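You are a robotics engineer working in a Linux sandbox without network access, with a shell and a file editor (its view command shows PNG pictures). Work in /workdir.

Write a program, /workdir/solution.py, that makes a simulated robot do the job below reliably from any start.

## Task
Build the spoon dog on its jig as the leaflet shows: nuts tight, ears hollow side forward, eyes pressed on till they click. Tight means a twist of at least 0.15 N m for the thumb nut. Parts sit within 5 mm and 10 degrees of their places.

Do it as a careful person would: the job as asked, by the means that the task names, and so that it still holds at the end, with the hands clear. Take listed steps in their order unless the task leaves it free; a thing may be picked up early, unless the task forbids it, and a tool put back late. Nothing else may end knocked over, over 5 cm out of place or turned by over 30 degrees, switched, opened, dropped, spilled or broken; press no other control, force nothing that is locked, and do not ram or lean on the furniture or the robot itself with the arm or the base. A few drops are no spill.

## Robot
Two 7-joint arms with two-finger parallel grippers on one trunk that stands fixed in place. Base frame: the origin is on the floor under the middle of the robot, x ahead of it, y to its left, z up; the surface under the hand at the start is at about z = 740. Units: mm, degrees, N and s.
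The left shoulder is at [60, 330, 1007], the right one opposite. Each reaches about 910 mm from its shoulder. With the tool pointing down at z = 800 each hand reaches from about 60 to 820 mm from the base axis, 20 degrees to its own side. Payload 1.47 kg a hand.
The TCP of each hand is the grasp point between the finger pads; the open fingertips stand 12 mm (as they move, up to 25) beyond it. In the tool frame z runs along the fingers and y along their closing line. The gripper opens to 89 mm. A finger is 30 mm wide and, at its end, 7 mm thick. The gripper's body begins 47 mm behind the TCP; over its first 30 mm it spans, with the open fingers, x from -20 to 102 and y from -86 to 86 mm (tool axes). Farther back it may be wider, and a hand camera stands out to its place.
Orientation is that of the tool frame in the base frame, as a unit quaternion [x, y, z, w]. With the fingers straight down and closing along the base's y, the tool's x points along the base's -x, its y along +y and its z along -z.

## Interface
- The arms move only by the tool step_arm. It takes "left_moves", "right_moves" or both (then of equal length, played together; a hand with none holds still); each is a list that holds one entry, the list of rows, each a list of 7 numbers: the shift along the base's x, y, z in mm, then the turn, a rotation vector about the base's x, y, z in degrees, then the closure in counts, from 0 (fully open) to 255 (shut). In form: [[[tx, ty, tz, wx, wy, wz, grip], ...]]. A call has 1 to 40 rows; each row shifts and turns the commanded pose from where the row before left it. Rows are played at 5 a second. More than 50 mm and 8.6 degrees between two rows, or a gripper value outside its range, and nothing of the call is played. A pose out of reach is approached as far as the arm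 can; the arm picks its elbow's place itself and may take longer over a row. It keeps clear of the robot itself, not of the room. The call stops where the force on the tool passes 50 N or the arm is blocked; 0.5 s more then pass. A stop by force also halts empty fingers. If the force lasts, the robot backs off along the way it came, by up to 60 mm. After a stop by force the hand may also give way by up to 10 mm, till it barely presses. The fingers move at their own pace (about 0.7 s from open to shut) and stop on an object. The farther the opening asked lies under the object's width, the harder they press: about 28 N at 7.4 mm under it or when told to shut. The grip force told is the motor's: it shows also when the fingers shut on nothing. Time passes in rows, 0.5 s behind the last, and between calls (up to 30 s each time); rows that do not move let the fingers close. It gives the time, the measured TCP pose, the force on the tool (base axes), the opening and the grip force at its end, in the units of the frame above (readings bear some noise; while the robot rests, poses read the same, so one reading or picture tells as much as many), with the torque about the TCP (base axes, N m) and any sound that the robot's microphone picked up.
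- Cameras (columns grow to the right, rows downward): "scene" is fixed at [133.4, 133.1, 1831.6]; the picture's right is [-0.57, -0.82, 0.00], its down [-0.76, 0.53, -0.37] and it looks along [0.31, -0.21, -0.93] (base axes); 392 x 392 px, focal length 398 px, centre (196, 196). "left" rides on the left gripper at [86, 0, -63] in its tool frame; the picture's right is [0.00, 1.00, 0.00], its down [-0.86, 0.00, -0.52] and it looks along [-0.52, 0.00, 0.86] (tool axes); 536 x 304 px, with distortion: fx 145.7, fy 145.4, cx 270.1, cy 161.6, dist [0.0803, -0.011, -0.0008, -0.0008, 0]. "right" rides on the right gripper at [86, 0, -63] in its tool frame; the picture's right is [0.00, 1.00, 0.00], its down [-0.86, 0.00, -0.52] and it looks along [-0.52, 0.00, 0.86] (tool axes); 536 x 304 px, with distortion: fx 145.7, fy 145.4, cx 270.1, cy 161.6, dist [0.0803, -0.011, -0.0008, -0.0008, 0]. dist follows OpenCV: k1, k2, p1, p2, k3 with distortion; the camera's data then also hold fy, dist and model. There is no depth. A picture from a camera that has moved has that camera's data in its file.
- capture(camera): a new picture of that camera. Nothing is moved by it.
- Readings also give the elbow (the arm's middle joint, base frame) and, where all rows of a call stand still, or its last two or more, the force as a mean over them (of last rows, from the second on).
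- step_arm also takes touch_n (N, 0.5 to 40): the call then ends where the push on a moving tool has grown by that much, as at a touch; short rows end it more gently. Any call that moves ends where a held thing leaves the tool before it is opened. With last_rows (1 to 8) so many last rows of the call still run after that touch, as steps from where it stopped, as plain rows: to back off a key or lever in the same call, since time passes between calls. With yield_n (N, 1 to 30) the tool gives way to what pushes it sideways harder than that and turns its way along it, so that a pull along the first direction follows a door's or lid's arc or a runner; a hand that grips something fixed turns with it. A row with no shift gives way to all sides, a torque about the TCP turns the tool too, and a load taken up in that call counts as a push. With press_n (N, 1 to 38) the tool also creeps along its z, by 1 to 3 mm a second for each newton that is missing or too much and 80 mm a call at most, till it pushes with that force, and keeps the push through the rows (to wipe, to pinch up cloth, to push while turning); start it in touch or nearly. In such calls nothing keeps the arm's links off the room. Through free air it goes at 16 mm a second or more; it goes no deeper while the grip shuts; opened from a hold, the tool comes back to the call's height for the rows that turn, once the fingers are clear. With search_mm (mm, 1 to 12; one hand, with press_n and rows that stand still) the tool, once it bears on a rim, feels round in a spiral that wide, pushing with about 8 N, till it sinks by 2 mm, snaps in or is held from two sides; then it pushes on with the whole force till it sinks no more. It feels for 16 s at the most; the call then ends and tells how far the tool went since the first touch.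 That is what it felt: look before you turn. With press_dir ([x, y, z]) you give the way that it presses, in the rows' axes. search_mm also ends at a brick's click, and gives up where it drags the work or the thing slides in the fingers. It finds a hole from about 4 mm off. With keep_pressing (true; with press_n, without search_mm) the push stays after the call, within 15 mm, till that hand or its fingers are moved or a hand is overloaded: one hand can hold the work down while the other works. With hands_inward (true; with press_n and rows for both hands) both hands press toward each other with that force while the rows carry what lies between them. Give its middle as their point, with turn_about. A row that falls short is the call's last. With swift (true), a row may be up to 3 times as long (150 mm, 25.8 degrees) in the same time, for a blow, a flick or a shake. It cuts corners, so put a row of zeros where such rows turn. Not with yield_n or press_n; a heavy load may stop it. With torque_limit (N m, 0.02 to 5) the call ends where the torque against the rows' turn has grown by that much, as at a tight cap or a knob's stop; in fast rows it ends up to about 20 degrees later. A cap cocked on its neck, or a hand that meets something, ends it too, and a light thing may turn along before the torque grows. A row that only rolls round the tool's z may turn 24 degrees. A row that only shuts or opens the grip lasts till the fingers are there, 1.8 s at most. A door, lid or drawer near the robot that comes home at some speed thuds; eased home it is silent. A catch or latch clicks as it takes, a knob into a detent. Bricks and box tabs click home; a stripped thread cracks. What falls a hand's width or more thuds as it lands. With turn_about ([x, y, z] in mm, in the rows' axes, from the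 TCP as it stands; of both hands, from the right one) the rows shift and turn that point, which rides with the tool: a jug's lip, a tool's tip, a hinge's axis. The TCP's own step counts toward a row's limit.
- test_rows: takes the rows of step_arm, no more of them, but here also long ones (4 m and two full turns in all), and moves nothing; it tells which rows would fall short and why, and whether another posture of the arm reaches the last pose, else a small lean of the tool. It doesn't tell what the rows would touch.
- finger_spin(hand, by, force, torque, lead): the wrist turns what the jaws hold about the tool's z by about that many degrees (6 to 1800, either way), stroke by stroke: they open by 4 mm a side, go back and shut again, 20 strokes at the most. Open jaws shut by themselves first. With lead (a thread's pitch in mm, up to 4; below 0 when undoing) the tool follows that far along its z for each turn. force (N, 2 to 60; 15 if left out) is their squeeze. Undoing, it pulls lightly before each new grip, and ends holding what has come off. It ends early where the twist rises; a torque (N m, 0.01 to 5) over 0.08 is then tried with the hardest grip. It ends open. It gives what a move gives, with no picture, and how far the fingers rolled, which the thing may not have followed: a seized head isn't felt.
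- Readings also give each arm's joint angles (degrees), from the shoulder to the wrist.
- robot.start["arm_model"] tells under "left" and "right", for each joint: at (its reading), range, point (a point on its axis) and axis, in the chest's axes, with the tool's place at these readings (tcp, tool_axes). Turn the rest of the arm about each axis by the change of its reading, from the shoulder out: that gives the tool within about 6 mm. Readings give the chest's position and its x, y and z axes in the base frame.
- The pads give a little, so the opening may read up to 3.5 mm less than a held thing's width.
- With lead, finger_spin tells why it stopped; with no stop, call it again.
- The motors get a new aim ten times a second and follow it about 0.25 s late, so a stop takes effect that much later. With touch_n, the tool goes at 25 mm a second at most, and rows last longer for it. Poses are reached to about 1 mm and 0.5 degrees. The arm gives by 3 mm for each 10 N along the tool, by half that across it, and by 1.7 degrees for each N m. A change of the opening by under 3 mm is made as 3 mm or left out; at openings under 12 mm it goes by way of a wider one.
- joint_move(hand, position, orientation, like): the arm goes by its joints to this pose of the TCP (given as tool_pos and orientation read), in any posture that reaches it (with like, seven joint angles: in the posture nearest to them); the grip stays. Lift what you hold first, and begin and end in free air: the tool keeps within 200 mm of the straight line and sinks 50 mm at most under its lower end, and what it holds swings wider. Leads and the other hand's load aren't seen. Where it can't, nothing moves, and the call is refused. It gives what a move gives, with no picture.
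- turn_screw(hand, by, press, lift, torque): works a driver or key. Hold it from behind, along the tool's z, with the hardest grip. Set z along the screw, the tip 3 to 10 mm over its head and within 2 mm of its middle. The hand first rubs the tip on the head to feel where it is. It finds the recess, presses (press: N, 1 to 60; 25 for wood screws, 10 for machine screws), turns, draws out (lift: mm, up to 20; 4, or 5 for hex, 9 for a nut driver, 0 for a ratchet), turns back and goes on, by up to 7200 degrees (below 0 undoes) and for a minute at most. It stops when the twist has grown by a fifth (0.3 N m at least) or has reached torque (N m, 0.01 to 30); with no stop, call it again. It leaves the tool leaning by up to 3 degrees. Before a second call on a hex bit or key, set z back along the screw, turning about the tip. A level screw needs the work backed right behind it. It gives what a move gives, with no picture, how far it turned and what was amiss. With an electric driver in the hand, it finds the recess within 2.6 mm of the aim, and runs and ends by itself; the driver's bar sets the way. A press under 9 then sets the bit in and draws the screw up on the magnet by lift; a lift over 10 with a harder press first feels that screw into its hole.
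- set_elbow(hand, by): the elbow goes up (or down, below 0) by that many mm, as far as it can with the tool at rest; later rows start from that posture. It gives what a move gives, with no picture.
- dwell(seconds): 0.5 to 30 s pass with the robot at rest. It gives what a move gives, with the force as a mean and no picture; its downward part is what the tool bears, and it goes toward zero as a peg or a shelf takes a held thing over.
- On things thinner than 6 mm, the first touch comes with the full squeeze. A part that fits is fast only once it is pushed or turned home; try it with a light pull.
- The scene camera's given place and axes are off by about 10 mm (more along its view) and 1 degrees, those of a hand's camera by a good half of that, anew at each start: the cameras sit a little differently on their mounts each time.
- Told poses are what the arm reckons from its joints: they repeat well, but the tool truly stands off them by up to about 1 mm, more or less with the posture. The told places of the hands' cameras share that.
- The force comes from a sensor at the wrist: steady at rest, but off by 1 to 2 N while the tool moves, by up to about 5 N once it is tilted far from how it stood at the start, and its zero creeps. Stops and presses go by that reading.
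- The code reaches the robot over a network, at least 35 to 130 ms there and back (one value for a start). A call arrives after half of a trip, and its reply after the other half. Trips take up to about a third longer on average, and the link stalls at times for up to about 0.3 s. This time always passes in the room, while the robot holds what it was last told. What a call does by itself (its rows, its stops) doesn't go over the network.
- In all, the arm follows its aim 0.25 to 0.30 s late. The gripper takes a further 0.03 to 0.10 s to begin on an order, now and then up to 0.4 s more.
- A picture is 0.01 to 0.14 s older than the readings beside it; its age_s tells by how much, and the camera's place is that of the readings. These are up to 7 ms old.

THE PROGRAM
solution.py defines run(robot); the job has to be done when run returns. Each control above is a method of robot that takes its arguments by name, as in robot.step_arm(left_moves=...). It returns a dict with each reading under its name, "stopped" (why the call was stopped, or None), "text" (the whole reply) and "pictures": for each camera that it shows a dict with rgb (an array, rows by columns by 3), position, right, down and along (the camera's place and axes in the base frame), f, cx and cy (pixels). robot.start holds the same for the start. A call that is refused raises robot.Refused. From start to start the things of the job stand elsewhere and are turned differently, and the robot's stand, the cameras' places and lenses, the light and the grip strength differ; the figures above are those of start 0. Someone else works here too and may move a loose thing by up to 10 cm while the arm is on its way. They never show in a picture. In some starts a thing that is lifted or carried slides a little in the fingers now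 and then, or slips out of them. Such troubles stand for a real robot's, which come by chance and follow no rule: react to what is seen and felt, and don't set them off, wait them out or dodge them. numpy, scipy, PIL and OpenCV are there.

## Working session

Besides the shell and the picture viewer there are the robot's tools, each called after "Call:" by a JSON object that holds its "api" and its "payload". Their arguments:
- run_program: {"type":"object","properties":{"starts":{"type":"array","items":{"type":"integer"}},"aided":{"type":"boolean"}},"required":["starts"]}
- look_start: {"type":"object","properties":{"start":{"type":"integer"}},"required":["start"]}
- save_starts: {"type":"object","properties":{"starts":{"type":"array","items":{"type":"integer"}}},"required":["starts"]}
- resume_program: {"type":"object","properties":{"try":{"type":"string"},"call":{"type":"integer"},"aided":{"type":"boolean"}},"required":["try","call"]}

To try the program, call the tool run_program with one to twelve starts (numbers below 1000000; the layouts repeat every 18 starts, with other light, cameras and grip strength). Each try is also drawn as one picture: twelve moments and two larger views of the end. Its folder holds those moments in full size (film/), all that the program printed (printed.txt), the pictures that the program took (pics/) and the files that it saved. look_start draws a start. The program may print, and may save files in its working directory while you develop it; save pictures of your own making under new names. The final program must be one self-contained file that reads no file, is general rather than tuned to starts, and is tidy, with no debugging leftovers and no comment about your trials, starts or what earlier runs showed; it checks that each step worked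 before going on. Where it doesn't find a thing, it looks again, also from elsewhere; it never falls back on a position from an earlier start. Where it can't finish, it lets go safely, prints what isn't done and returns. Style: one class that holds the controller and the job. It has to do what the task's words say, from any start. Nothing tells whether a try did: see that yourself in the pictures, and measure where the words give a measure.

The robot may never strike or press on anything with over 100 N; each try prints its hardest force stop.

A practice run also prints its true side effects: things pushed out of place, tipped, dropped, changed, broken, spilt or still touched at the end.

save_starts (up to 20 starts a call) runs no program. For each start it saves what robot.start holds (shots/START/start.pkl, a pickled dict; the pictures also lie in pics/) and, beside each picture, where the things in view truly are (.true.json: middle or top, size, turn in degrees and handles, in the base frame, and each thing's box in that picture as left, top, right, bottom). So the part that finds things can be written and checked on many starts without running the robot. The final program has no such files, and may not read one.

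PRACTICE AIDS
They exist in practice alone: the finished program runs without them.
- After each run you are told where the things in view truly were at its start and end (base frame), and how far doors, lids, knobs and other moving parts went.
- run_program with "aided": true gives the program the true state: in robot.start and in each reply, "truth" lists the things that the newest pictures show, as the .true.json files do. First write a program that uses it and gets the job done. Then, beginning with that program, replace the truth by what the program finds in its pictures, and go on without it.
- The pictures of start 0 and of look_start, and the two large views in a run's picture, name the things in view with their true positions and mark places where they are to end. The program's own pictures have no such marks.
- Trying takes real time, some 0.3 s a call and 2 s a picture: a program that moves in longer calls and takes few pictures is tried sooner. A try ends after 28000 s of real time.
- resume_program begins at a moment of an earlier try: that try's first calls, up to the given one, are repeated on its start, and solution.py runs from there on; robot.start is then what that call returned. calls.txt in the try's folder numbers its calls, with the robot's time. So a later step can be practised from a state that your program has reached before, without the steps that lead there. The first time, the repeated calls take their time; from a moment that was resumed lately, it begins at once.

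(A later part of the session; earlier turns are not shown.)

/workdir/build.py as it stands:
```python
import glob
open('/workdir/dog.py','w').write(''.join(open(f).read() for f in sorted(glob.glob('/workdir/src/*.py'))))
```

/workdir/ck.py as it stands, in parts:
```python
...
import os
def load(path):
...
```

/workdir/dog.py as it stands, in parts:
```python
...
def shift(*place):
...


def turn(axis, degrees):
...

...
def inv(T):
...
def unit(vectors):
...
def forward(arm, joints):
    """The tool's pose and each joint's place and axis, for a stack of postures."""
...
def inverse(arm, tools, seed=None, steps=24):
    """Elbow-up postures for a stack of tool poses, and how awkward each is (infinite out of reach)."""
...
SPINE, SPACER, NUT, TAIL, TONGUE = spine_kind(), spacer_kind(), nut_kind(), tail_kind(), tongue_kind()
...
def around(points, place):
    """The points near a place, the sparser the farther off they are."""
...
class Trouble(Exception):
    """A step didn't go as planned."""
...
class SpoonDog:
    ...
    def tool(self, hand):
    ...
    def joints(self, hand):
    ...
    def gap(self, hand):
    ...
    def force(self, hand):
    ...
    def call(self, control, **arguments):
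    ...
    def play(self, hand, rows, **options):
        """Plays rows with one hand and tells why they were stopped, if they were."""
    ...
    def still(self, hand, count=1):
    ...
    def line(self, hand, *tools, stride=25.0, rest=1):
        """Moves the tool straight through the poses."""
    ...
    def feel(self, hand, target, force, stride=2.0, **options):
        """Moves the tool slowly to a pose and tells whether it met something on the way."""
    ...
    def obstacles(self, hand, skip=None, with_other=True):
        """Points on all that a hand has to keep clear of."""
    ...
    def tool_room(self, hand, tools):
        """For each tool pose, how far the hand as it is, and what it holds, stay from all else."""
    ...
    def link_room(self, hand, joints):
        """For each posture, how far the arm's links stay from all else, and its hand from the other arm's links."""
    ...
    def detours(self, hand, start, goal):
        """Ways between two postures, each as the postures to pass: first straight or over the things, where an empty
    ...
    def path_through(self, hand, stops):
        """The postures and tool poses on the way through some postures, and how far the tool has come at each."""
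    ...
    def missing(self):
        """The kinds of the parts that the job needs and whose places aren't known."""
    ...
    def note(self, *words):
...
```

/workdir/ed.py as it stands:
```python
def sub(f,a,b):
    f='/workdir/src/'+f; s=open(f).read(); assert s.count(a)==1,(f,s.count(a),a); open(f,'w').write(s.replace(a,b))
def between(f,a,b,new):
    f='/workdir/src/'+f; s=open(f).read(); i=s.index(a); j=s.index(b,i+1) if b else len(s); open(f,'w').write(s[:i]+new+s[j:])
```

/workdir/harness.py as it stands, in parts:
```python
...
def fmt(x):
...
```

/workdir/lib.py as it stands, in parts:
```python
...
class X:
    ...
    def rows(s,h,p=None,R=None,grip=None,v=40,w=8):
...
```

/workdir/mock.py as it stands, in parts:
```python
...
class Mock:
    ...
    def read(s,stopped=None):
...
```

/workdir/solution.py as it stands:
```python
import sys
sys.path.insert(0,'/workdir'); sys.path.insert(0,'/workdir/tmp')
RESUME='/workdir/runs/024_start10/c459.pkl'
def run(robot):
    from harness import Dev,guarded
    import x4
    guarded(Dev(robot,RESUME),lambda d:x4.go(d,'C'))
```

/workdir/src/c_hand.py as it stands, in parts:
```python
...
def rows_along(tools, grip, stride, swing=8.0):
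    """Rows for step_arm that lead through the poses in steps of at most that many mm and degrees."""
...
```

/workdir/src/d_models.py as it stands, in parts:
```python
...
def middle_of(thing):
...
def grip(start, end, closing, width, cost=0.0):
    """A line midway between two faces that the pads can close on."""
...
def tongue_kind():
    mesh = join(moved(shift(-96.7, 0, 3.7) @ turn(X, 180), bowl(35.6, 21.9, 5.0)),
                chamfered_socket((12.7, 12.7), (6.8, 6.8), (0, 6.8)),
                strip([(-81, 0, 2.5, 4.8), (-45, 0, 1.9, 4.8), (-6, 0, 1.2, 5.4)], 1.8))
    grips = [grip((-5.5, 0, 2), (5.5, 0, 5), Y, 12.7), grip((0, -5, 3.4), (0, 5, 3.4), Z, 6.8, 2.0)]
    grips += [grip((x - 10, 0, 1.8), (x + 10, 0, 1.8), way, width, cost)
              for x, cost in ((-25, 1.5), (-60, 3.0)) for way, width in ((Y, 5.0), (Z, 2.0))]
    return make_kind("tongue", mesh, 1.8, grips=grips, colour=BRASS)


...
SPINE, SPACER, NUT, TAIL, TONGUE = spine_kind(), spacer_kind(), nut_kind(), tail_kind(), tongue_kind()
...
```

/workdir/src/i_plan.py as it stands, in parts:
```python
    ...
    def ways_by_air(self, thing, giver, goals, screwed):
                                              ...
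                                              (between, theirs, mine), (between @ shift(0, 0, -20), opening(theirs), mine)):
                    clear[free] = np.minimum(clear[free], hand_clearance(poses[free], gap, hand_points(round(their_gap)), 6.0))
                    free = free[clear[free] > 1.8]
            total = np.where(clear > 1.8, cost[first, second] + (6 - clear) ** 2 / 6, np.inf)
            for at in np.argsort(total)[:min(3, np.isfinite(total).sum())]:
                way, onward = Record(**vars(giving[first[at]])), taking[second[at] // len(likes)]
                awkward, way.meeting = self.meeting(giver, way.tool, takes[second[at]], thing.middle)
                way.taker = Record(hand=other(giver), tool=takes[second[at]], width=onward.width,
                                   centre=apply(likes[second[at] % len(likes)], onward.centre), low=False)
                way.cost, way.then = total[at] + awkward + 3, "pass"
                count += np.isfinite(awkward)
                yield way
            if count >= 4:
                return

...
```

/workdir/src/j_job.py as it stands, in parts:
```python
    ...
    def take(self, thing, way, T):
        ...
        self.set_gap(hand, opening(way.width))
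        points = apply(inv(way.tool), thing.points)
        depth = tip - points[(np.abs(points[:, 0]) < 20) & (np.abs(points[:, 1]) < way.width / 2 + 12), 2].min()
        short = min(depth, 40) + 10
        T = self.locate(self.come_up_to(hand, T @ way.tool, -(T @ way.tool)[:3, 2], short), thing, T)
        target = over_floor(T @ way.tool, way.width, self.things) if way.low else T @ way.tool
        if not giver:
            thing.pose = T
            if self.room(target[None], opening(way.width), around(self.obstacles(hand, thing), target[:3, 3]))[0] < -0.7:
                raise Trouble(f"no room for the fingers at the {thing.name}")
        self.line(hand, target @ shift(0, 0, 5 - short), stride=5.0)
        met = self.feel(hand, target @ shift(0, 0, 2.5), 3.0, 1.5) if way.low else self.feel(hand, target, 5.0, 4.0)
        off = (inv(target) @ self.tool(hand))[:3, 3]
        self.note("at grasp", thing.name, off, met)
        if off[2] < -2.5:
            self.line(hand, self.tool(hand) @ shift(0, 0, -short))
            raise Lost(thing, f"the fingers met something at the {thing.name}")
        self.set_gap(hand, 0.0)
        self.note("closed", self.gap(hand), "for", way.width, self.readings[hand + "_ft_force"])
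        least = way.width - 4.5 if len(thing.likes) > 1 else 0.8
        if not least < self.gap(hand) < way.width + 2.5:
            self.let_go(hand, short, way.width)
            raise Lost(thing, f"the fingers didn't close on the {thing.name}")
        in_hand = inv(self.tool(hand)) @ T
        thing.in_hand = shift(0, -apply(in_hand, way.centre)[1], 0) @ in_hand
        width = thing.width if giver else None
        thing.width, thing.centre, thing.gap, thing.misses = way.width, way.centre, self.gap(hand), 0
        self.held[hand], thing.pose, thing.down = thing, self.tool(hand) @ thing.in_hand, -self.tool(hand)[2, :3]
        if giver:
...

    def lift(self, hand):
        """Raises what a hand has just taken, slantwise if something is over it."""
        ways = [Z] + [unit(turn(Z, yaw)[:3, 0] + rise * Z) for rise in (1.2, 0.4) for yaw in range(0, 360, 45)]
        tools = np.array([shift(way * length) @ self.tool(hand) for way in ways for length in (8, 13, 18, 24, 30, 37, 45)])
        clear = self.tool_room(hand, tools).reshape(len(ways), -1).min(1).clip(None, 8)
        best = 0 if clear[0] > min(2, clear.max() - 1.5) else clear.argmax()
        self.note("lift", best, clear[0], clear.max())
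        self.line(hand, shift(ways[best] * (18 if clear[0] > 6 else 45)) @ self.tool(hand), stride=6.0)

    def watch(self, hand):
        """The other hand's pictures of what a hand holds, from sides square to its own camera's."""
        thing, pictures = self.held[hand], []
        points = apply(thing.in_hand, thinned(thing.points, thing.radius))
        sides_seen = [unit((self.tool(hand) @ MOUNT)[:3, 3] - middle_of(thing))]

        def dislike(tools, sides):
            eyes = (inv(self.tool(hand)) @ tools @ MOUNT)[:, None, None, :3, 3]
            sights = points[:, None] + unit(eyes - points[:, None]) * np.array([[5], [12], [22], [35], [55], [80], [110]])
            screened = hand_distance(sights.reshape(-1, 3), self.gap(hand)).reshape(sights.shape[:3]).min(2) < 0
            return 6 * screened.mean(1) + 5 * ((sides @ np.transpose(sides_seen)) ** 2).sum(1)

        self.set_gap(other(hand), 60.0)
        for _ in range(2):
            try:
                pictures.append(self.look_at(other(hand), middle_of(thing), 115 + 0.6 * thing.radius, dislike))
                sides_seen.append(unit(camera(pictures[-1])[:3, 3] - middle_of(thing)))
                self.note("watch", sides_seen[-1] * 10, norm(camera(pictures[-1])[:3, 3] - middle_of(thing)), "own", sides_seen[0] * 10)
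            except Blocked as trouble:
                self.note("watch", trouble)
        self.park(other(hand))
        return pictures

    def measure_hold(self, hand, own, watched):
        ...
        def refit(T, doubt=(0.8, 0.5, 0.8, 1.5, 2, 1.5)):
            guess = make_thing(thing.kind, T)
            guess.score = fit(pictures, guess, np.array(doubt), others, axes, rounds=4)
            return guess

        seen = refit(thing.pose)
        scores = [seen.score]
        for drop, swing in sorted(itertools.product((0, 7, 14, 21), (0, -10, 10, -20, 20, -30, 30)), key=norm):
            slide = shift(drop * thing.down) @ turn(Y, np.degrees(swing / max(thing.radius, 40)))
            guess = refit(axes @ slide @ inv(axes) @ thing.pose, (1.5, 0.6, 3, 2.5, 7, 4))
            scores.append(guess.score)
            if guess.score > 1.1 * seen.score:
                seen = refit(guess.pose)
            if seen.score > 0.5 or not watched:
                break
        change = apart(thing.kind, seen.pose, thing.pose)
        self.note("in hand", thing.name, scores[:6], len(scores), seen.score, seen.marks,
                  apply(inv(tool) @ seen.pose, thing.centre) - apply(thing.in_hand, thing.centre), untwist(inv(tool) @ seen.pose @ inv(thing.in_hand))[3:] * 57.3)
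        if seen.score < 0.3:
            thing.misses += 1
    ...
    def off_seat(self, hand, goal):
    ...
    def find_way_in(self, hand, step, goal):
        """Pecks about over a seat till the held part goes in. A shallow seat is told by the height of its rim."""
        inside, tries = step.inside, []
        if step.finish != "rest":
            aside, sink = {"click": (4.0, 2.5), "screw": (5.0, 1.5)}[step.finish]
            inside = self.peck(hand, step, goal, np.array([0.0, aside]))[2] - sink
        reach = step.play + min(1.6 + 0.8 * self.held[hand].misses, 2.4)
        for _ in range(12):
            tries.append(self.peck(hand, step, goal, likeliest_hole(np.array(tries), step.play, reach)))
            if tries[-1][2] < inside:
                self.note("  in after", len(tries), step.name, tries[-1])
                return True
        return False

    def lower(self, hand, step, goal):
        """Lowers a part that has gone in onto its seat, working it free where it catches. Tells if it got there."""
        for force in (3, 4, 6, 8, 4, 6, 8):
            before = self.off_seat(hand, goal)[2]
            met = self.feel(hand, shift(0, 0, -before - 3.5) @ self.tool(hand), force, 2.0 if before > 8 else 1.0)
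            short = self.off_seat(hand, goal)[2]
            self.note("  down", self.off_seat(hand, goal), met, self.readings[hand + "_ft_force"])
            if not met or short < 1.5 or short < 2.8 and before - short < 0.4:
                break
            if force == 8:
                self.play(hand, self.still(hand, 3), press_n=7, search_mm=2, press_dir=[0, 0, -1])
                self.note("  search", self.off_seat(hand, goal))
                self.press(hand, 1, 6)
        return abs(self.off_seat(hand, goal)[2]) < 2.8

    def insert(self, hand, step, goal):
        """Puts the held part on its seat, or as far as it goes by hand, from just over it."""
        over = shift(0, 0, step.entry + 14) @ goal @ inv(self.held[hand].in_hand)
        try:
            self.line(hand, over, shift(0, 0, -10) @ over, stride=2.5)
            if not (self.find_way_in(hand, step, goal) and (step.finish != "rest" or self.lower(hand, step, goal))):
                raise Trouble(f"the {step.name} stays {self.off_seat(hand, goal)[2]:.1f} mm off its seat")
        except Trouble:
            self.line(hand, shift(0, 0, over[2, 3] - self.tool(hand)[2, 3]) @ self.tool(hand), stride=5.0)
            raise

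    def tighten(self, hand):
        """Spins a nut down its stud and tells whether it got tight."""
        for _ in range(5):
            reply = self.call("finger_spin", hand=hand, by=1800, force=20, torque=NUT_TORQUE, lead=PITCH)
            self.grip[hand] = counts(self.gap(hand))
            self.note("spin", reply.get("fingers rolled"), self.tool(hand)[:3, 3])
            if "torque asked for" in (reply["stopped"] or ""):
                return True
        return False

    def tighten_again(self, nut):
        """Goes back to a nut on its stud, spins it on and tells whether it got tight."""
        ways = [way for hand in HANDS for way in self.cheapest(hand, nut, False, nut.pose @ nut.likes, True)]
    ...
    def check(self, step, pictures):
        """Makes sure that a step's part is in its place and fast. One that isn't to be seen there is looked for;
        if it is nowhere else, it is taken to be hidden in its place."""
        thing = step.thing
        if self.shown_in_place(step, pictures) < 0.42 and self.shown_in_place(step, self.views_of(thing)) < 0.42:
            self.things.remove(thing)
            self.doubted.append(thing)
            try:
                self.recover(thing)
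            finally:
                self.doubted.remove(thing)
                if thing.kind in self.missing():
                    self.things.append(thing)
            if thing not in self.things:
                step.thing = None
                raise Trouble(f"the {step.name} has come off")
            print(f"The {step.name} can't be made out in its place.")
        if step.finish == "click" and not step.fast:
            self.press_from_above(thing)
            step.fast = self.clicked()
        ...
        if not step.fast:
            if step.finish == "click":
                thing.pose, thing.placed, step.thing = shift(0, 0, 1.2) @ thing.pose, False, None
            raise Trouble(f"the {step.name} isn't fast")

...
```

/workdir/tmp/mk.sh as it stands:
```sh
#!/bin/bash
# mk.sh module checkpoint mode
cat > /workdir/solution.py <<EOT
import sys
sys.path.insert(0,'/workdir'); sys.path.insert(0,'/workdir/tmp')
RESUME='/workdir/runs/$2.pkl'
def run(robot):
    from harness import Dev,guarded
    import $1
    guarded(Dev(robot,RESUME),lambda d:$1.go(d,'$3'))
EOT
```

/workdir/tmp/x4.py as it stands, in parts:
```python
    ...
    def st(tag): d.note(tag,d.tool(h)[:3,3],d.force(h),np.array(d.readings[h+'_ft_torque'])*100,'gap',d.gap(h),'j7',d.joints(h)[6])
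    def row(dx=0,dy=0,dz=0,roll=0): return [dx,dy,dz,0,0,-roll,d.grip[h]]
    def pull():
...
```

Call:
{"api": "resume_program", "payload": {"try": "024_start10", "call": 475, "aided": true}}

```text
start 10: the program ran to its end; ended at 1095 s after 7 calls; force stops 0; side effects: none; picture: runs/025_start10/film.png
truly, at the start (base frame, mm): spoon spine middle [566.0, 208.0, 760.0], turned 20.0 degrees; spoon tongue middle [617.0, 530.0, 768.0], turned -95.0 degrees; spoon skull middle [521.0, 525.0, 779.0], turned -95.0 degrees; right hind leg middle [647.0, 37.0, 791.0], turned -2.0 degrees; left hind leg middle [895.0, -106.0, 795.0], turned 147.0 degrees; right front leg middle [767.0, -29.0, 791.0], turned -94.0 degrees; left front leg middle [722.0, -154.0, 795.0], turned -153.0 degrees; spoon ear middle [550.0, 25.0, 780.0], turned -90.0 degrees; spoon ear middle [550.0, -25.0, 780.0], turned -90.0 degrees; spoon tail middle [550.0, -86.0, 793.0], turned -90.0 degrees; spacer ring middle [550.0, -130.0, 759.0], turned -90.0 degrees; spacer ring middle [550.0, -175.0, 759.0], turned -90.0 degrees; thumb nut middle [447.0, -131.0, 749.0], turned 95.0 degrees; thumb nut middle [512.0, 21.0, 759.0], turned 5.0 degrees; thumb nut middle [449.0, 104.0, 749.0], turned 46.0 degrees; bead eye middle [426.0, -204.0, 746.0], turned -139.0 degrees
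truly, at the end (base frame, mm): spoon spine middle [670.0, 254.0, 869.0], turned -90.0 degrees; spoon tongue middle [617.0, 530.0, 768.0], turned -95.0 degrees; spoon skull middle [521.0, 525.0, 779.0], turned -95.0 degrees; right hind leg middle [691.0, 172.0, 803.0], turned -87.0 degrees; left hind leg middle [648.0, 171.0, 807.0], turned -90.0 degrees; right front leg middle [691.0, 285.0, 803.0], turned -90.0 degrees; left front leg middle [648.0, 285.0, 807.0], turned -90.0 degrees; spoon ear middle [550.0, 25.0, 780.0], turned -90.0 degrees; spoon ear middle [550.0, -25.0, 780.0], turned -90.0 degrees; spoon tail middle [550.0, -87.0, 793.0], turned -90.0 degrees; spacer ring middle [670.0, 153.0, 865.0], turned -176.0 degrees; spacer ring middle [669.0, 253.0, 865.0], turned -90.0 degrees; thumb nut middle [670.0, 153.0, 882.0], turned 118.0 degrees; thumb nut middle [670.0, 253.0, 877.0], turned -89.0 degrees; thumb nut middle [449.0, 104.0, 749.0], turned 46.0 degrees; bead eye middle [627.0, -33.0, 746.0], turned -74.0 degrees
```

```bash
cd /workdir && cat runs/025_start10/log.txt | cut -c1-200; tmp/mk.sh x4 024_start10/c459 L
```

```text
[459 t1053 c1 p0] start [672 153 912] [0.1 1.1 -2.0] [-10.0 4.0 3.0] gap 23.00 j7 73.90
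[461 t1062 c1 p1] spin 120.0 None [670 152 914] [0.7 0.5 0.0] [-7.0 8.0 1.0] gap 35.60 j7 -38.90
[463 t1070 c1 p2] spin 120.0 None [670 153 914] [0.5 0.4 -0.1] [-7.0 6.0 1.0] gap 35.60 j7 -151.70
[465 t1095 c1 p3] spin 120.0 None [670 153 912] [0.9 0.4 0.1] [-6.0 13.0 2.0] gap 35.60 j7 -152.00
[466 t1095 c1 p4] END
```

```bash
cd /workdir && cat >> tmp/x4.py <<'EOF'
    if mode=='O':
        r=d.call('finger_spin',hand=h,by=1800,force=20,torque=0.25,lead=1.0); st('spin %s %s %s'%(r.get('fingers rolled'),r['stopped'],r.get('heard')))
    if mode=='P':
        pull()
EOF
tmp/mk.sh x4 024_start10/c459 O
```

```text
(no output)
```

Call:
{"api": "resume_program", "payload": {"try": "024_start10", "call": 475}}

```text
start 10: the program ran to its end; ended at 1115 s after 1 calls; force stops 0; side effects: none; picture: runs/026_start10/film.png
truly, at the start (base frame, mm): spoon spine middle [566.0, 208.0, 760.0], turned 20.0 degrees; spoon tongue middle [617.0, 530.0, 768.0], turned -95.0 degrees; spoon skull middle [521.0, 525.0, 779.0], turned -95.0 degrees; right hind leg middle [647.0, 37.0, 791.0], turned -2.0 degrees; left hind leg middle [895.0, -106.0, 795.0], turned 147.0 degrees; right front leg middle [767.0, -29.0, 791.0], turned -94.0 degrees; left front leg middle [722.0, -154.0, 795.0], turned -153.0 degrees; spoon ear middle [550.0, 25.0, 780.0], turned -90.0 degrees; spoon ear middle [550.0, -25.0, 780.0], turned -90.0 degrees; spoon tail middle [550.0, -86.0, 793.0], turned -90.0 degrees; spacer ring middle [550.0, -130.0, 759.0], turned -90.0 degrees; spacer ring middle [550.0, -175.0, 759.0], turned -90.0 degrees; thumb nut middle [447.0, -131.0, 749.0], turned 95.0 degrees; thumb nut middle [512.0, 21.0, 759.0], turned 5.0 degrees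; thumb nut middle [449.0, 104.0, 749.0], turned 46.0 degrees; bead eye middle [426.0, -204.0, 746.0], turned -139.0 degrees
truly, at the end (base frame, mm): spoon spine middle [670.0, 255.0, 869.0], turned -90.0 degrees; spoon tongue middle [617.0, 530.0, 768.0], turned -95.0 degrees; spoon skull middle [521.0, 525.0, 779.0], turned -95.0 degrees; right hind leg middle [691.0, 172.0, 803.0], turned -87.0 degrees; left hind leg middle [648.0, 171.0, 807.0], turned -90.0 degrees; right front leg middle [692.0, 285.0, 803.0], turned -90.0 degrees; left front leg middle [649.0, 285.0, 807.0], turned -91.0 degrees; spoon ear middle [550.0, 25.0, 780.0], turned -90.0 degrees; spoon ear middle [550.0, -25.0, 780.0], turned -90.0 degrees; spoon tail middle [550.0, -87.0, 793.0], turned -90.0 degrees; spacer ring middle [670.0, 153.0, 865.0], turned -177.0 degrees; spacer ring middle [670.0, 253.0, 865.0], turned -90.0 degrees; thumb nut middle [670.0, 153.0, 880.0], turned 50.0 degrees; thumb nut middle [670.0, 253.0, 877.0], turned -89.0 degrees; thumb nut middle [449.0, 104.0, 749.0], turned 46.0 degrees; dog leaflet middle [899.0, 240.0, 873.0], turned -90.0 degrees
```

```bash
cd /workdir && cat runs/026_start10/log.txt | cut -c1-200; tmp/mk.sh x4 024_start10/c459 L
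```

```text
[459 t1053 c1 p0] start [672 153 912] [0.1 1.1 -2.0] [-10.0 4.0 3.0] gap 23.00 j7 73.90
[460 t1115 c1 p0] spin 1150.0 None None [670 153 911] [1.1 0.8 -0.1] [-12.0 14.0 2.0] gap 35.60 j7 -162.10
[460 t1115 c1 p0] END
```

```bash
cd /workdir && cat solution.py && ls runs | tail -3
```

```text
import sys
sys.path.insert(0,'/workdir'); sys.path.insert(0,'/workdir/tmp')
RESUME='/workdir/runs/024_start10/c459.pkl'
def run(robot):
    from harness import Dev,guarded
    import x4
    guarded(Dev(robot,RESUME),lambda d:x4.go(d,'L'))
024_start9
025_start10
026_start10
```

```bash
cd /workdir && cat >> tmp/x4.py <<'EOF'
    if mode=='Q':
        def down(): d.feel(h,shift(0,0,-7)@d.tool(h),3.0,1.0); st('down')
        pull(); down()
        for m in ((2,0),(-2,0),(-2,0),(2,0),(0,2),(0,-2),(0,-2),(0,2)):
            d.play(h,[row(*m)]+[row()]*3); st(str(m))
        for i in range(4):
            d.play(h,[row(roll=15)]*3+[row()]*2); st('rolled 45')
            pull(); down()
        r=d.call('finger_spin',hand=h,by=400,force=20,torque=0.25,lead=1.0); st('spin %s %s %s'%(r.get('fingers rolled'),r['stopped'],r.get('heard')))
EOF
tmp/mk.sh x4 024_start10/c459 Q
```

```text
(no output)
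```

Call:
{"api": "resume_program", "payload": {"try": "024_start10", "call": 475}}

```text
start 10: the program ran to its end; ended at 1114 s after 23 calls; force stops 0; side effects: none; picture: runs/027_start10/film.png
truly, at the start (base frame, mm): spoon spine middle [566.0, 208.0, 760.0], turned 20.0 degrees; spoon tongue middle [617.0, 530.0, 768.0], turned -95.0 degrees; spoon skull middle [521.0, 525.0, 779.0], turned -95.0 degrees; right hind leg middle [647.0, 37.0, 791.0], turned -2.0 degrees; left hind leg middle [895.0, -106.0, 795.0], turned 147.0 degrees; right front leg middle [767.0, -29.0, 791.0], turned -94.0 degrees; left front leg middle [722.0, -154.0, 795.0], turned -153.0 degrees; spoon ear middle [550.0, 25.0, 780.0], turned -90.0 degrees; spoon ear middle [550.0, -25.0, 780.0], turned -90.0 degrees; spoon tail middle [550.0, -86.0, 793.0], turned -90.0 degrees; spacer ring middle [550.0, -130.0, 759.0], turned -90.0 degrees; spacer ring middle [550.0, -175.0, 759.0], turned -90.0 degrees; thumb nut middle [447.0, -131.0, 749.0], turned 95.0 degrees; thumb nut middle [512.0, 21.0, 759.0], turned 5.0 degrees; thumb nut middle [449.0, 104.0, 749.0], turned 46.0 degrees; bead eye middle [426.0, -204.0, 746.0], turned -139.0 degrees
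truly, at the end (base frame, mm): spoon spine middle [670.0, 255.0, 869.0], turned -90.0 degrees; spoon tongue middle [617.0, 530.0, 768.0], turned -95.0 degrees; spoon skull middle [521.0, 525.0, 779.0], turned -95.0 degrees; right hind leg middle [691.0, 172.0, 803.0], turned -87.0 degrees; left hind leg middle [648.0, 170.0, 807.0], turned -88.0 degrees; right front leg middle [692.0, 285.0, 803.0], turned -89.0 degrees; left front leg middle [649.0, 285.0, 807.0], turned -90.0 degrees; spoon ear middle [550.0, 25.0, 780.0], turned -90.0 degrees; spoon ear middle [550.0, -25.0, 780.0], turned -90.0 degrees; spoon tail middle [550.0, -87.0, 793.0], turned -90.0 degrees; spacer ring middle [671.0, 153.0, 865.0], turned -174.0 degrees; spacer ring middle [670.0, 253.0, 865.0], turned -89.0 degrees; thumb nut middle [670.0, 153.0, 881.0], turned -99.0 degrees; thumb nut middle [670.0, 253.0, 877.0], turned -89.0 degrees; thumb nut middle [449.0, 104.0, 749.0], turned 46.0 degrees; dog leaflet middle [899.0, 240.0, 873.0], turned -90.0 degrees
```

```bash
cd /workdir && cat runs/027_start10/log.txt | cut -c1-200
```

```text
[459 t1053 c1 p0] start [672 153 912] [0.1 1.1 -2.0] [-10.0 4.0 3.0] gap 23.00 j7 73.90
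[460 t1056 c1 p0] pull False [672 152 917] [0.6 0.4 -0.5] [-6.0 7.0 1.0] gap 23.00 j7 73.90
[461 t1058 c1 p0] down [672 153 912] [0.5 0.7 0.2] [-13.0 3.0 3.0] gap 23.00 j7 73.80
[462 t1060 c1 p0] (2, 0) [672 153 912] [-5.0 1.6 1.4] [-9.0 14.0 3.0] gap 23.00 j7 73.80
[463 t1061 c1 p0] (-2, 0) [672 153 912] [0.3 0.8 0.0] [-15.0 8.0 4.0] gap 23.00 j7 73.80
[464 t1062 c1 p0] (-2, 0) [670 153 912] [3.1 1.7 -0.4] [-18.0 -10.0 3.0] gap 23.00 j7 73.80
[465 t1064 c1 p0] (2, 0) [671 153 912] [-0.4 1.1 0.0] [-12.0 8.0 3.0] gap 23.00 j7 73.90
[466 t1065 c1 p0] (0, 2) [671 154 912] [0.0 -1.9 0.1] [-17.0 -3.0 1.0] gap 23.00 j7 73.60
[467 t1067 c1 p0] (0, -2) [672 153 912] [-1.7 0.0 -0.1] [-10.0 8.0 1.0] gap 23.00 j7 73.70
[468 t1068 c1 p0] (0, -2) [672 153 912] [-1.3 2.7 0.0] [-8.0 12.0 1.0] gap 23.00 j7 73.90
[469 t1070 c1 p0] (0, 2) [672 153 912] [-0.4 0.9 -0.2] [-6.0 5.0 3.0] gap 23.00 j7 73.80
[470 t1071 c1 p0] rolled 45 [672 153 912] [0.1 0.5 -0.1] [-21.0 9.0 -1.0] gap 23.00 j7 31.80
[471 t1072 c1 p0] pull True [672 152 912] [-0.2 0.2 -0.2] [-6.0 8.0 1.0] gap 23.00 j7 31.90
[472 t1074 c1 p0] down [671 152 912] [0.2 0.3 0.2] [-6.0 4.0 2.0] gap 23.00 j7 32.00
[473 t1076 c1 p0] rolled 45 [671 152 912] [-2.1 0.7 0.8] [-12.0 17.0 3.0] gap 23.00 j7 -10.80
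[474 t1077 c1 p0] pull True [671 153 912] [-0.6 1.0 -0.4] [-11.0 13.0 2.0] gap 23.00 j7 -10.70
[475 t1078 c1 p0] down [671 152 912] [-0.2 0.8 -0.2] [-7.0 10.0 3.0] gap 23.00 j7 -10.60
[476 t1080 c1 p0] rolled 45 [671 152 912] [-2.1 1.1 -0.1] [-1.0 16.0 3.0] gap 23.00 j7 -52.90
[477 t1081 c1 p0] pull True [671 153 913] [-1.1 1.1 -1.1] [-4.0 19.0 3.0] gap 23.00 j7 -52.70
[478 t1082 c1 p0] down [671 153 912] [-0.6 1.1 -0.5] [-5.0 14.0 3.0] gap 23.00 j7 -52.60
[479 t1084 c1 p0] rolled 45 [671 153 912] [-2.3 1.1 0.4] [3.0 24.0 3.0] gap 23.00 j7 -95.00
[480 t1085 c1 p0] pull True [671 153 912] [-2.2 1.7 -0.5] [-5.0 25.0 -1.0] gap 23.00 j7 -95.10
[481 t1087 c1 p0] down [671 153 912] [-0.4 0.6 -1.1] [-2.0 12.0 1.0] gap 23.00 j7 -95.00
[482 t1114 c1 p0] spin 400.0 None None [670 154 910] [1.2 0.2 0.1] [-3.0 15.0 1.0] gap 35.30 j7 -133.70
[482 t1114 c1 p0] END
```

```bash
cd /workdir && cat > tmp/e6.py <<'EOF'
from ed import *
J='src/j_job.py'
between(J,'''    def lift(self, hand):''','''    def watch(self, hand):''','''    def lift(self, hand):
        """Raises what a hand has just taken: straight out of a rest, else slantwise if something is over it."""
        thing = self.held[hand]
        ways = [Z] + [unit(turn(Z, yaw)[:3, 0] + rise * Z) for rise in (1.2, 0.4) for yaw in range(0, 360, 45)]
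        lengths = (8, 13, 18, 24, 30, 37, 45)[2 * thing.racked:]
        tools = np.array([shift(way * length) @ self.tool(hand) for way in ways for length in lengths])
        clear = self.tool_room(hand, tools).reshape(len(ways), -1).min(1).clip(None, 8)
        best = 0 if thing.racked or clear[0] > min(2, clear.max() - 1.5) else clear.argmax()
        self.note("lift", best, clear[0], clear.max())
        thing.racked = False
        self.line(hand, shift(ways[best] * (18 if clear[0] > 6 else 45)) @ self.tool(hand), stride=6.0)

''')
sub(J,'''            return False
        self.things.append(seen)
''','''            return False
        seen.racked = True
        self.things.append(seen)
''')
sub(J,'''                thing.pose, thing.placed, step.thing = shift(0, 0, 1.2) @ thing.pose, False, None
''','''                thing.pose, thing.placed, thing.racked, step.thing = shift(0, 0, 1.2) @ thing.pose, False, True, None
''')
sub(J,'''around(self.obstacles(hand, thing), target[:3, 3]))[0] < -0.7:''','''around(self.obstacles(hand, thing), target[:3, 3]))[0] < -1.5:''')
sub(J,'''        least = way.width - 4.5 if len(thing.likes) > 1 else 0.8
''','''        least = way.width - 4.5 if len(thing.likes) > 1 and way.then != "put down" else 0.8
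''')
sub('src/i_plan.py','''onward.centre), low=False)''','''onward.centre), low=False, then="mount")''')
sub(J,'''            guess = refit(axes @ slide @ inv(axes) @ thing.pose, (1.5, 0.6, 3, 2.5, 7, 4))
            scores.append(guess.score)
            if guess.score > 1.1 * seen.score:''','''            guess = refit(axes @ slide @ inv(axes) @ thing.pose, (1.5, 0.6, 3, 2.5, 7 if thing.radius > 12 else 3, 4))
            scores.append(guess.score)
            if guess.score > max(1.1 * seen.score, seen.score + max(guess.marks, 25) ** -0.5):''')
sub(J,'''        """Lowers a part that has gone in onto its seat, working it free where it catches. Tells if it got there."""
''','''        """Lowers a part that has gone in onto its seat, working it free where it catches. Tells if it got there,
        or so near that it settles by itself."""
        near = 4.5 if step.kind is TONGUE else 2.8
''')
sub(J,'''short < 2.8 and before - short < 0.4:''','''short < near and before - short < 0.4:''')
sub(J,'''        return abs(self.off_seat(hand, goal)[2]) < 2.8

''','''        return -2.8 < self.off_seat(hand, goal)[2] < near

    def start_thread(self, hand):
        """Turns a nut on its stud's tip and tells by a light pull whether the thread has caught."""
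        tool, axis = self.tool(hand), shift(middle_of(self.held[hand]))
        turns = (25, 50, 75, 50, 25, 0) if self.joints(hand)[6] < -90 else (-25, -50, -75)
        tools = [axis @ turn(Z, degrees) @ inv(axis) @ tool for degrees in turns]
        self.play(hand, rows_along([tool, *tools], self.grip[hand], 2.0) + self.still(hand))
        height = self.tool(hand)[2, 3]
        caught = self.feel(hand, shift(0, 0, 5) @ self.tool(hand), 3.0, 1.0)
        self.note("  thread", caught, self.tool(hand)[2, 3] - height, self.force(hand))
        return caught and self.tool(hand)[2, 3] < height + 2.5

''')
sub(J,'''            if not (self.find_way_in(hand, step, goal) and (step.finish != "rest" or self.lower(hand, step, goal))):
                raise Trouble(f"the {step.name} stays {self.off_seat(hand, goal)[2]:.1f} mm off its seat")
''','''            if not self.find_way_in(hand, step, goal) or step.finish == "rest" and not self.lower(hand, step, goal):
                raise Trouble(f"the {step.name} stays {self.off_seat(hand, goal)[2]:.1f} mm off its seat")
            if step.finish == "screw" and not self.start_thread(hand):
                raise Trouble(f"the {step.name}'s thread hasn't caught")
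''')
sub(J,'''            if "torque asked for" in (reply["stopped"] or ""):
                return True
        return False
''','''            if "torque asked for" in (reply["stopped"] or ""):
                return True
            if self.gap(hand) < 10:
                break
        return False
''')
sub(J,'''        """Makes sure that a step's part is in its place and fast. One that isn't to be seen there is looked for;
        if it is nowhere else, it is taken to be hidden in its place."""''','''        """Makes sure that a step's part is in its place and fast. One that isn't to be seen there is looked for;
        if it is nowhere else and was felt or heard to go home, it is taken to be hidden in its place."""''')
sub(J,'''                if thing.kind in self.missing():
                    self.things.append(thing)''','''                if thing.kind in self.missing() and (step.fast or step.finish == "click"):
                    self.things.append(thing)''')
sub('src/d_models.py','for x, cost in ((-25, 1.5), (-60, 3.0))','for x, cost in ((-25, 3.2), (-60, 4.0))')
EOF
./py tmp/e6.py && python3 build.py && cat src/c_hand.py | sed -n '/^def rows_along/,/^def /p' && grep -n "finger_spin" -A22 mock.py | head -60; grep -n "touch_n" mock.py | head
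```

```text
52:                elif 'touch_n' in k: P=apply(t.pose,t.points); deep=(floor_under(P,s.world)-P[:,2]).max()
56:                    if 'touch_n' in k: return 'touch'Traceback (most recent call last):
  File "/workdir/tmp/e6.py", line 3, in <module>
    between(J,'''    def lift(self, hand):''','''    def watch(self, hand):''','''    def lift(self, hand):
    ~~~~~~~^^^^^^^^^^^^^^^^^^^^^^^^^^^^^^^^^^^^^^^^^^^^^^^^^^^^^^^^^^^^^^^^^^^^^^^^^^^^^^^^^^^^^^^^^^^^^^^^
            """Raises what a hand has just taken: straight out of a rest, else slantwise if something is over it."""
            ^^^^^^^^^^^^^^^^^^^^^^^^^^^^^^^^^^^^^^^^^^^^^^^^^^^^^^^^^^^^^^^^^^^^^^^^^^^^^^^^^^^^^^^^^^^^^^^^^^^^^^^^
    ...<9 lines>...
    
    
    ''')
    ^^^^
  File "/workdir/ed.py", line 4, in between
    f='/workdir/src/'+f; s=open(f).read(); i=s.index(a); j=s.index(b,i+1) if b else len(s); open(f,'w').write(s[:i]+new+s[j:])
                           ~~~~^^^
FileNotFoundError: [Errno 2] No such file or directory: '/workdir/src/src/j_job.py'
```

```bash
cd /workdir && sed -n '/def rows_along/,/^$/p' dog.py; sed -n '/^def fit(/,/^def /p' src/e_fit.py
```

```text
def rows_along(tools, grip, stride, swing=8.0):
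    """Rows for step_arm that lead through the poses in steps of at most that many mm and degrees."""
    tools = np.array(tools)
    turns = Rotation.from_matrix(tools[:, :3, :3])
    length = np.maximum(norm(np.diff(tools[:, :3, 3], axis=0)) / stride,
                        np.degrees((turns[1:] * turns[:-1].inv()).magnitude()) / swing)
    marks = np.concatenate([[0], np.cumsum(length + 1e-6)])
    stops = np.linspace(0, marks[-1], int(marks[-1]) + 2)
    places = np.column_stack([np.interp(stops, marks, tools[:, axis, 3]) for axis in range(3)])
    turns = Slerp(marks, turns)(stops)
    steps = np.hstack([np.diff(places, axis=0), (turns[1:] * turns[:-1].inv()).as_rotvec(degrees=True)])
    return [[*step, grip] for step in steps.tolist()]

def fit(pictures, body, doubt, others=(), axes=None, rounds=3, search=True):
    """Moves a body onto its edges in the pictures. `doubt` is how far off it may be, as shifts and turns
    (degrees) in `axes`, a pose that stands at the body's middle unless it is given. Returns the share of
    its edges that the pictures bear out."""
    axes = shift(apply(body.pose, body.middle)) if axes is None else axes
    doubt = np.concatenate([doubt[:3], np.radians(doubt[3:])])
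    drift, score, body.marks = np.zeros(6), 0.0, 0
    others = [each for each in others if each is not body and norm(middle_of(each) - middle_of(body)) < 110 + 1.7 * (each.radius + body.radius)]
    for turn_number in range(rounds if pictures else 0):
        wide = search and turn_number == 0
        swing = 2 * (doubt[:3].max() + doubt[3:].max() * body.radius) if wide else 0
        nearest = min(norm(camera(picture)[:3, 3] - axes[:3, 3]) for picture in pictures)
        reach = int(np.clip(swing * 170 / nearest, 3, 16))
        groups = [(picture, observe(picture, body, screens(picture, [body, *others]), reach)) for picture in pictures]
        groups = [(picture, marks) for picture, marks in groups if marks is not None]
        if not groups:
            return 0.0
        found = pooled([marks for _, marks in groups])
        body.marks = len(found.weight)
        jacobian = np.vstack([leverage(marks, inv(camera(picture)) @ axes) for picture, marks in groups])
        step = best_guess(found, jacobian, doubt) if wide else np.zeros(6)
        step = settle(found, jacobian, doubt, drift, step, (1.2, 1.0, 0.8, 0.7, 0.6, 0.6))
        body.pose = axes @ twist(step) @ inv(axes) @ body.pose
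        axes, drift = axes @ shift(step[:3]), drift + step
        score = (agreement(found, jacobian @ step).max(1) * found.weight).sum() / (found.weight.sum() + 5)
    return float(score)


def climb(merit, doubt, count=1500, rounds=6):
```

```bash
cd /workdir && sed -i "s|'src/|'|g" tmp/e6.py && ./py tmp/e6.py && python3 build.py && sed -n 1,140p mock.py | cut -c1-210 | grep -n "class \|def \|spin" 
```

```text
6:def truth(s):
11:class Mock:
12:    class Refused(Exception): pass
13:    def __init__(s,n,world=None):
30:    def read(s,stopped=None):
35:    def test_rows(s,**k): return {}
36:    def say(s,*w):
38:    def seat(s,t):
47:    def row(s,h,r,k):
61:    def fingers(s,h,gap):
77:    def dwell(s,seconds): s.clock+=seconds; return s.read()
78:    def finger_spin(s,hand,**k):
80:    def step_arm(s,**k):
94:    def capture(s,camera):
101:        def hit(z):
```

```bash
cd /workdir && export OPENBLAS_NUM_THREADS=1 OMP_NUM_THREADS=1; tail -n 8 mock.py | cut -c1-200; sed -n 47,60p mock.py | cut -c1-200; sed -n 77,93p mock.py | cut -c1-220
```

```text
            if ok[i]: cv2.fillConvexPoly(im,U[i],col[i].tolist(),cv2.LINE_8,3)
        im=cv2.GaussianBlur(cv2.resize(im,(536,304),interpolation=cv2.INTER_AREA).astype(np.float32),(0,0),.6)+np.random.normal(size=(304,536,3))*1.5
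        shot['rgb']=im.clip(0,255).astype(np.uint8); return dict(pictures={h:shot},stopped=None,text='')
if __name__=='__main__':
    import os,solution
    os.makedirs('/workdir/tmp/mock',exist_ok=True); os.chdir('/workdir/tmp/mock')
    for n in sys.argv[1:]:
        os.makedirs(f'/workdir/tmp/mock/{n}',exist_ok=True); os.chdir(f'/workdir/tmp/mock/{n}'); os.system('rm -rf *'); solution.run(Mock(int(n)))
    def row(s,h,r,k):
        for t in s.world:
            if h in t.by and len(t.by)==1:
                t.pose=s.T[h]@t.by[h]; z=s.seat(t); deep=0
                if z: deep=(z[0].entry if z[2]>1.3 else z[0].entry-3 if z[0].finish!='rest' and not k.get('press_n') else 0)-z[3]
                elif 'touch_n' in k: P=apply(t.pose,t.points); deep=(floor_under(P,s.world)-P[:,2]).max()
                if deep>0:
                    s.T[h][2,3]+=deep; t.pose=s.T[h]@t.by[h]
                    if z: s.say('contact',z[0].name,round(z[2],1))
                    if 'touch_n' in k: return 'touch'
        for t in s.world:
            if h not in t.by and norm(middle_of(t)-s.T[h][:3,3])<400:
                d=hand_clearance(s.T[h][None],s.gap[h],apply(t.pose,t.points),2.)[0]
                if d<-1.2: s.say('COLLISION',h,t.name,round(d,1))
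    def dwell(s,seconds): s.clock+=seconds; return s.read()
    def finger_spin(s,hand,**k):
        t=[t for t in s.world if hand in t.by][0]; z=s.seat(t); s.T[hand][2,3]-=z[3]; t.pose=s.T[hand]@t.by[hand]; s.fingers(hand,s.gap[hand]+8); return {**s.read('torque asked for'),'fingers rolled':2000}
    def step_arm(s,**k):
        stop=None
        for h in HANDS:
            if h+'_moves' not in k: continue
            rows=k[h+'_moves'][0]; assert 1<=len(rows)<=40; json.dumps(k)
            for r in rows:
                assert norm(r[:3])<=50 and norm(r[3:6])<=8.6 and 0<=r[6]<=255,r
            for r in rows:
                T=s.T[h].copy(); T[:3,3]+=r[:3]; T[2,3]-=bool(k.get('press_n')); T[:3,:3]=Rotation.from_rotvec(r[3:6],degrees=True).as_matrix()@T[:3,:3]
                s.clock+=.2; s.T[h]=T; s.fingers(h,OPEN*(1-r[6]/255)); stop=s.row(h,r,k)
                if stop: break
            q,c=inverse(s.arm[h],s.T[h][None]); s.q[h]=q[0]
            if norm(forward(s.arm[h],q)[0][0,:3,3]-s.T[h][:3,3])>5: print('MOCK: unreachable',h,s.T[h][:3,3])
        s.clock+=1; return {**s.read(stop),'heard':'snap' if k.get('press_n',0)>24 else None}
```

```bash
cd /workdir && export OPENBLAS_NUM_THREADS=1 OMP_NUM_THREADS=1; python3 - <<'EOF'
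s=open('mock.py').read()
s=s.replace("""            for r in rows:
                T=s.T[h].copy()""","""            if k.get('touch_n') and rows[0][2]>0.5 and any(h in t.by and t.kind is NUT for t in s.world): stop='touch'; continue
            for r in rows:
                T=s.T[h].copy()""")
open('mock.py','w').write(s)
EOF
./rs; (timeout 560 python3 mock.py 1 > tmp/m0.txt 2>&1 & timeout 560 python3 mock.py 9 > tmp/m4.txt 2>&1; wait); for f in tmp/m0.txt tmp/m4.txt; do grep -c placed $f; grep "COLL\|unreach" $f | head -3; tail -n 2 $f; done; grep -h "TROUBLE\|thread\|lift [1-9]" tmp/mock/1/log.txt tmp/mock/9/log.txt | head -20
```

```text
5
The left hand stays where it is: no clear way for the left hand.
Not done: shoulder spacer, hip spacer, shoulder nut, hip nut, tail, tongue, skull, neck nut, left eye, right eye, left ear, right ear.
17
MOCK t1341 placed right ear
The spoon dog is built.
[269 t510 c100 p90] TROUBLE no clear way for the left hand
[269 t510 c101 p90] TROUBLE no clear way for the left hand
[269 t510 c108 p90] TROUBLE no clear way for the left hand
[269 t510 c116 p90] TROUBLE no clear way for the left hand
[269 t510 c117 p90] TROUBLE no clear way for the left hand
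[97 t166 c33 p35] lift 7 0.91 5.35
[363 t710 c112 p116]   thread True 0.00 [0.0 0.0 0.0]
[398 t777 c119 p126]   thread True 0.00 [0.0 0.0 0.0]
[535 t1057 c150 p166]   thread True 0.00 [0.0 0.0 0.0]
```

```bash
cd /workdir && export OPENBLAS_NUM_THREADS=1 OMP_NUM_THREADS=1; grep "^\[2[4-6][0-9] " tmp/mock/1/log.txt | cut -c1-200 | tail -22; ls tmp/mock/1/c2*.pkl; cat > tmp/q3.py <<'EOF'
from ck import *
d=load('tmp/mock/1/c269.pkl'); h='left'
for x in HANDS: print(x,fmt(d.joints(x)),fmt(d.tool(x)[:3,3]),fmt(d.tool(x)[:3,2]),d.gap(x),d.held[x] and d.held[x].name)
joints = np.append(REST_POSTURE[:6], d.joints(h)[6].clip(-120, 120))
T=forward(d.arms[h], joints[None])[0][0]
goal=inverse(d.arms[h],T[None])[0][0]
for i,st in enumerate(itertools.islice(d.detours(h,d.joints(h),goal),24)):
    p=d.path_through(h,st); a=d.tool_room(h,p.tools); b=d.link_room(h,p.joints)+12
    print(i,len(a),'tool',fmt(a[0]),fmt(a.min()),a.argmin(),fmt(a[-1]),'link',fmt(b[0]),fmt(b.min()),b.argmin(),fmt(b[-1]))
EOF
./py tmp/q3.py
```

```text
[259 t490 c94 p85] --- mount
[259 t490 c95 p85] route right 15 -0.81 [60.0 94.0 130 165 197 225 248 224]
[265 t501 c96 p88] align spine 0.78 1334 [-0.2 0.0 0.1 0.0 -0.0 0.1]
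[265 t501 c98 p88] route left 57 -11.78 [347 390 352 294 264 234 183 146]
[267 t508 c98 p89] watch [-8.5 -3.2 4.3] 118.87 own [7.1 -0.0 7.1]
[269 t510 c99 p90] watch [-7.7 -0.1 6.4] 147.85 own [7.1 -0.0 7.1]
[269 t510 c100 p90] route left 32 -inf 
[269 t510 c100 p90] TROUBLE no clear way for the left hand
[269 t510 c100 p90] --- mount
[269 t510 c101 p90] route left 33 -inf 
[269 t510 c101 p90] TROUBLE no clear way for the left hand
[269 t510 c107 p90] --- mount
[269 t510 c108 p90] route left 25 -inf 
[269 t510 c108 p90] TROUBLE no clear way for the left hand
[269 t510 c114 p90] --- mount
[269 t510 c116 p90] route left 32 -inf 
[269 t510 c116 p90] TROUBLE no clear way for the left hand
[269 t510 c117 p90] route left 34 -inf 
[269 t510 c117 p90] TROUBLE no clear way for the left hand
[269 t510 c118 p90] route left 34 -inf 
[269 t510 c119 p90] route left 34 -inf 
[269 t510 c119 p90] END
tmp/mock/1/c216.pkl
tmp/mock/1/c226.pkl
tmp/mock/1/c248.pkl
tmp/mock/1/c259.pkl
tmp/mock/1/c269.pkl
left [51.2 -12.2 2.1 170 -121 67.2 161] [404 153 902] [1.0 -0.0 -0.2] 60.0 None
right [49.7 34.6 0.0 76.2 0.0 69.2 49.7] [470 153 922] [-0.0 0.0 -1.0] 17.645167049688087 spacer
0 91 tool 25.00 -21.76 22 25.00 link 58.76 -4.51 44 193.90
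1 87 tool 25.00 -21.08 17 25.00 link 58.76 -4.66 41 193.90
2 93 tool 25.00 -20.85 18 25.00 link 58.76 -20.79 38 193.90
3 100 tool 25.00 -21.61 28 25.00 link 58.76 -2.34 29 193.90
4 106 tool 25.00 -21.24 27 25.00 link 58.76 -14.57 29 193.90
5 117 tool 25.00 -24.60 32 25.00 link 58.76 -32.13 46 193.90
6 119 tool 25.00 -20.71 45 25.00 link 58.76 -41.02 42 193.90
7 130 tool 25.00 -21.91 46 25.00 link 58.76 -50.04 41 193.90
8 157 tool 25.00 -14.12 52 25.00 link 58.76 -58.83 46 193.90
9 194 tool 25.00 -5.53 26 25.00 link 58.76 -67.63 32 193.90
10 124 tool 25.00 -12.01 71 25.00 link 58.76 -31.29 64 193.90
11 118 tool 25.00 -15.84 65 25.00 link 58.76 -29.83 59 193.90
12 125 tool 25.00 -24.14 63 25.00 link 58.76 -51.27 57 193.90
13 137 tool 25.00 -4.83 55 25.00 link 58.76 -10.06 75 193.90
14 144 tool 25.00 -11.76 56 25.00 link 58.76 -14.07 71 193.90
15 158 tool 25.00 -18.96 57 25.00 link 58.76 -23.81 64 193.90
16 161 tool 25.00 -4.48 49 25.00 link 58.76 1.41 63 193.90
17 175 tool 25.00 -4.91 71 25.00 link 58.76 -12.79 62 193.90
18 213 tool 25.00 -3.60 53 25.00 link 58.76 -13.45 59 193.90
19 264 tool 25.00 -1.40 13 25.00 link 58.76 -30.99 44 193.90
20 114 tool 25.00 -21.26 25 25.00 link 58.76 -9.72 30 193.90
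21 165 tool 25.00 -8.30 66 25.00 link 58.76 -29.69 59 193.90
22 214 tool 25.00 -25.41 55 25.00 link 58.76 50.71 53 193.90
23 202 tool 25.00 -1.31 65 25.00 link 58.76 -16.98 63 193.90
```

```bash
cd /workdir && grep -h " route " runs/024_*/log.txt | awk '{if($8<-3) print $6,$7,$8}' | tr '\n' ';'; echo; grep -h -c " watch " runs/024_*/log.txt | tr '\n' ' '; grep -h "look_at\|watch the" runs/024_*/log.txt | cut -c1-120 | head; grep -h -A1 " route " runs/024_*/log.txt | awk '/route/{s=$8; next} {if(s<-3) print s,$5; s=0}' | tr '\n' ';'
```

```text
right 38 -4.89;right 35 -4.05;left 61 -13.39;left 41 -5.60;left 28 -15.83;left 35 -14.47;left 76 -inf;left 49 -7.74;left 72 -inf;right 61 -10.63;right 44 -6.44;right 54 -7.00;right 57 -9.71;left 68 -inf;left 64 -inf;left 39 -5.17;left 33 -3.66;right 67 -12.21;right 48 -4.40;left 34 -3.80;left 53 -6.79;right 35 -4.15;left 75 -inf;left 68 -6.23;left 49 -inf;left 63 -4.59;right 60 -10.43;right 35 -4.11;left 60 -10.47;
38 28 38 46 46 42 [391 t779 c106 p121] look_at no clear way for the left hand
[393 t790 c111 p122] look_at no clear way for the left hand
[628 t1683 c153 p191] look_at no clear way for the left hand
[630 t1689 c157 p192] look_at no clear way for the left hand
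[665 t1624 c129 p177] look_at the right hand didn't get where it was sent: it fell short
[401 t824 c113 p123] look_at no clear way for the left hand
-4.89 watch;-4.05 align;-13.39 watch;-5.60 agree;-15.83 watch;-14.47 agree;-inf look_at;-7.74 watch;-inf look_at;-10.63 watch;-6.44 watch;-7.00 watch;-9.71 agree;-inf look_at;-inf look_at;-5.17 align;-3.66 align;-12.21 watch;-4.40 in;-3.80 watch;-6.79 watch;-4.15 align;-inf TROUBLE;-6.23 watch;-inf look_at;-4.59 watch;-10.43 watch;-4.11 elbow;-10.47 elbow;
```

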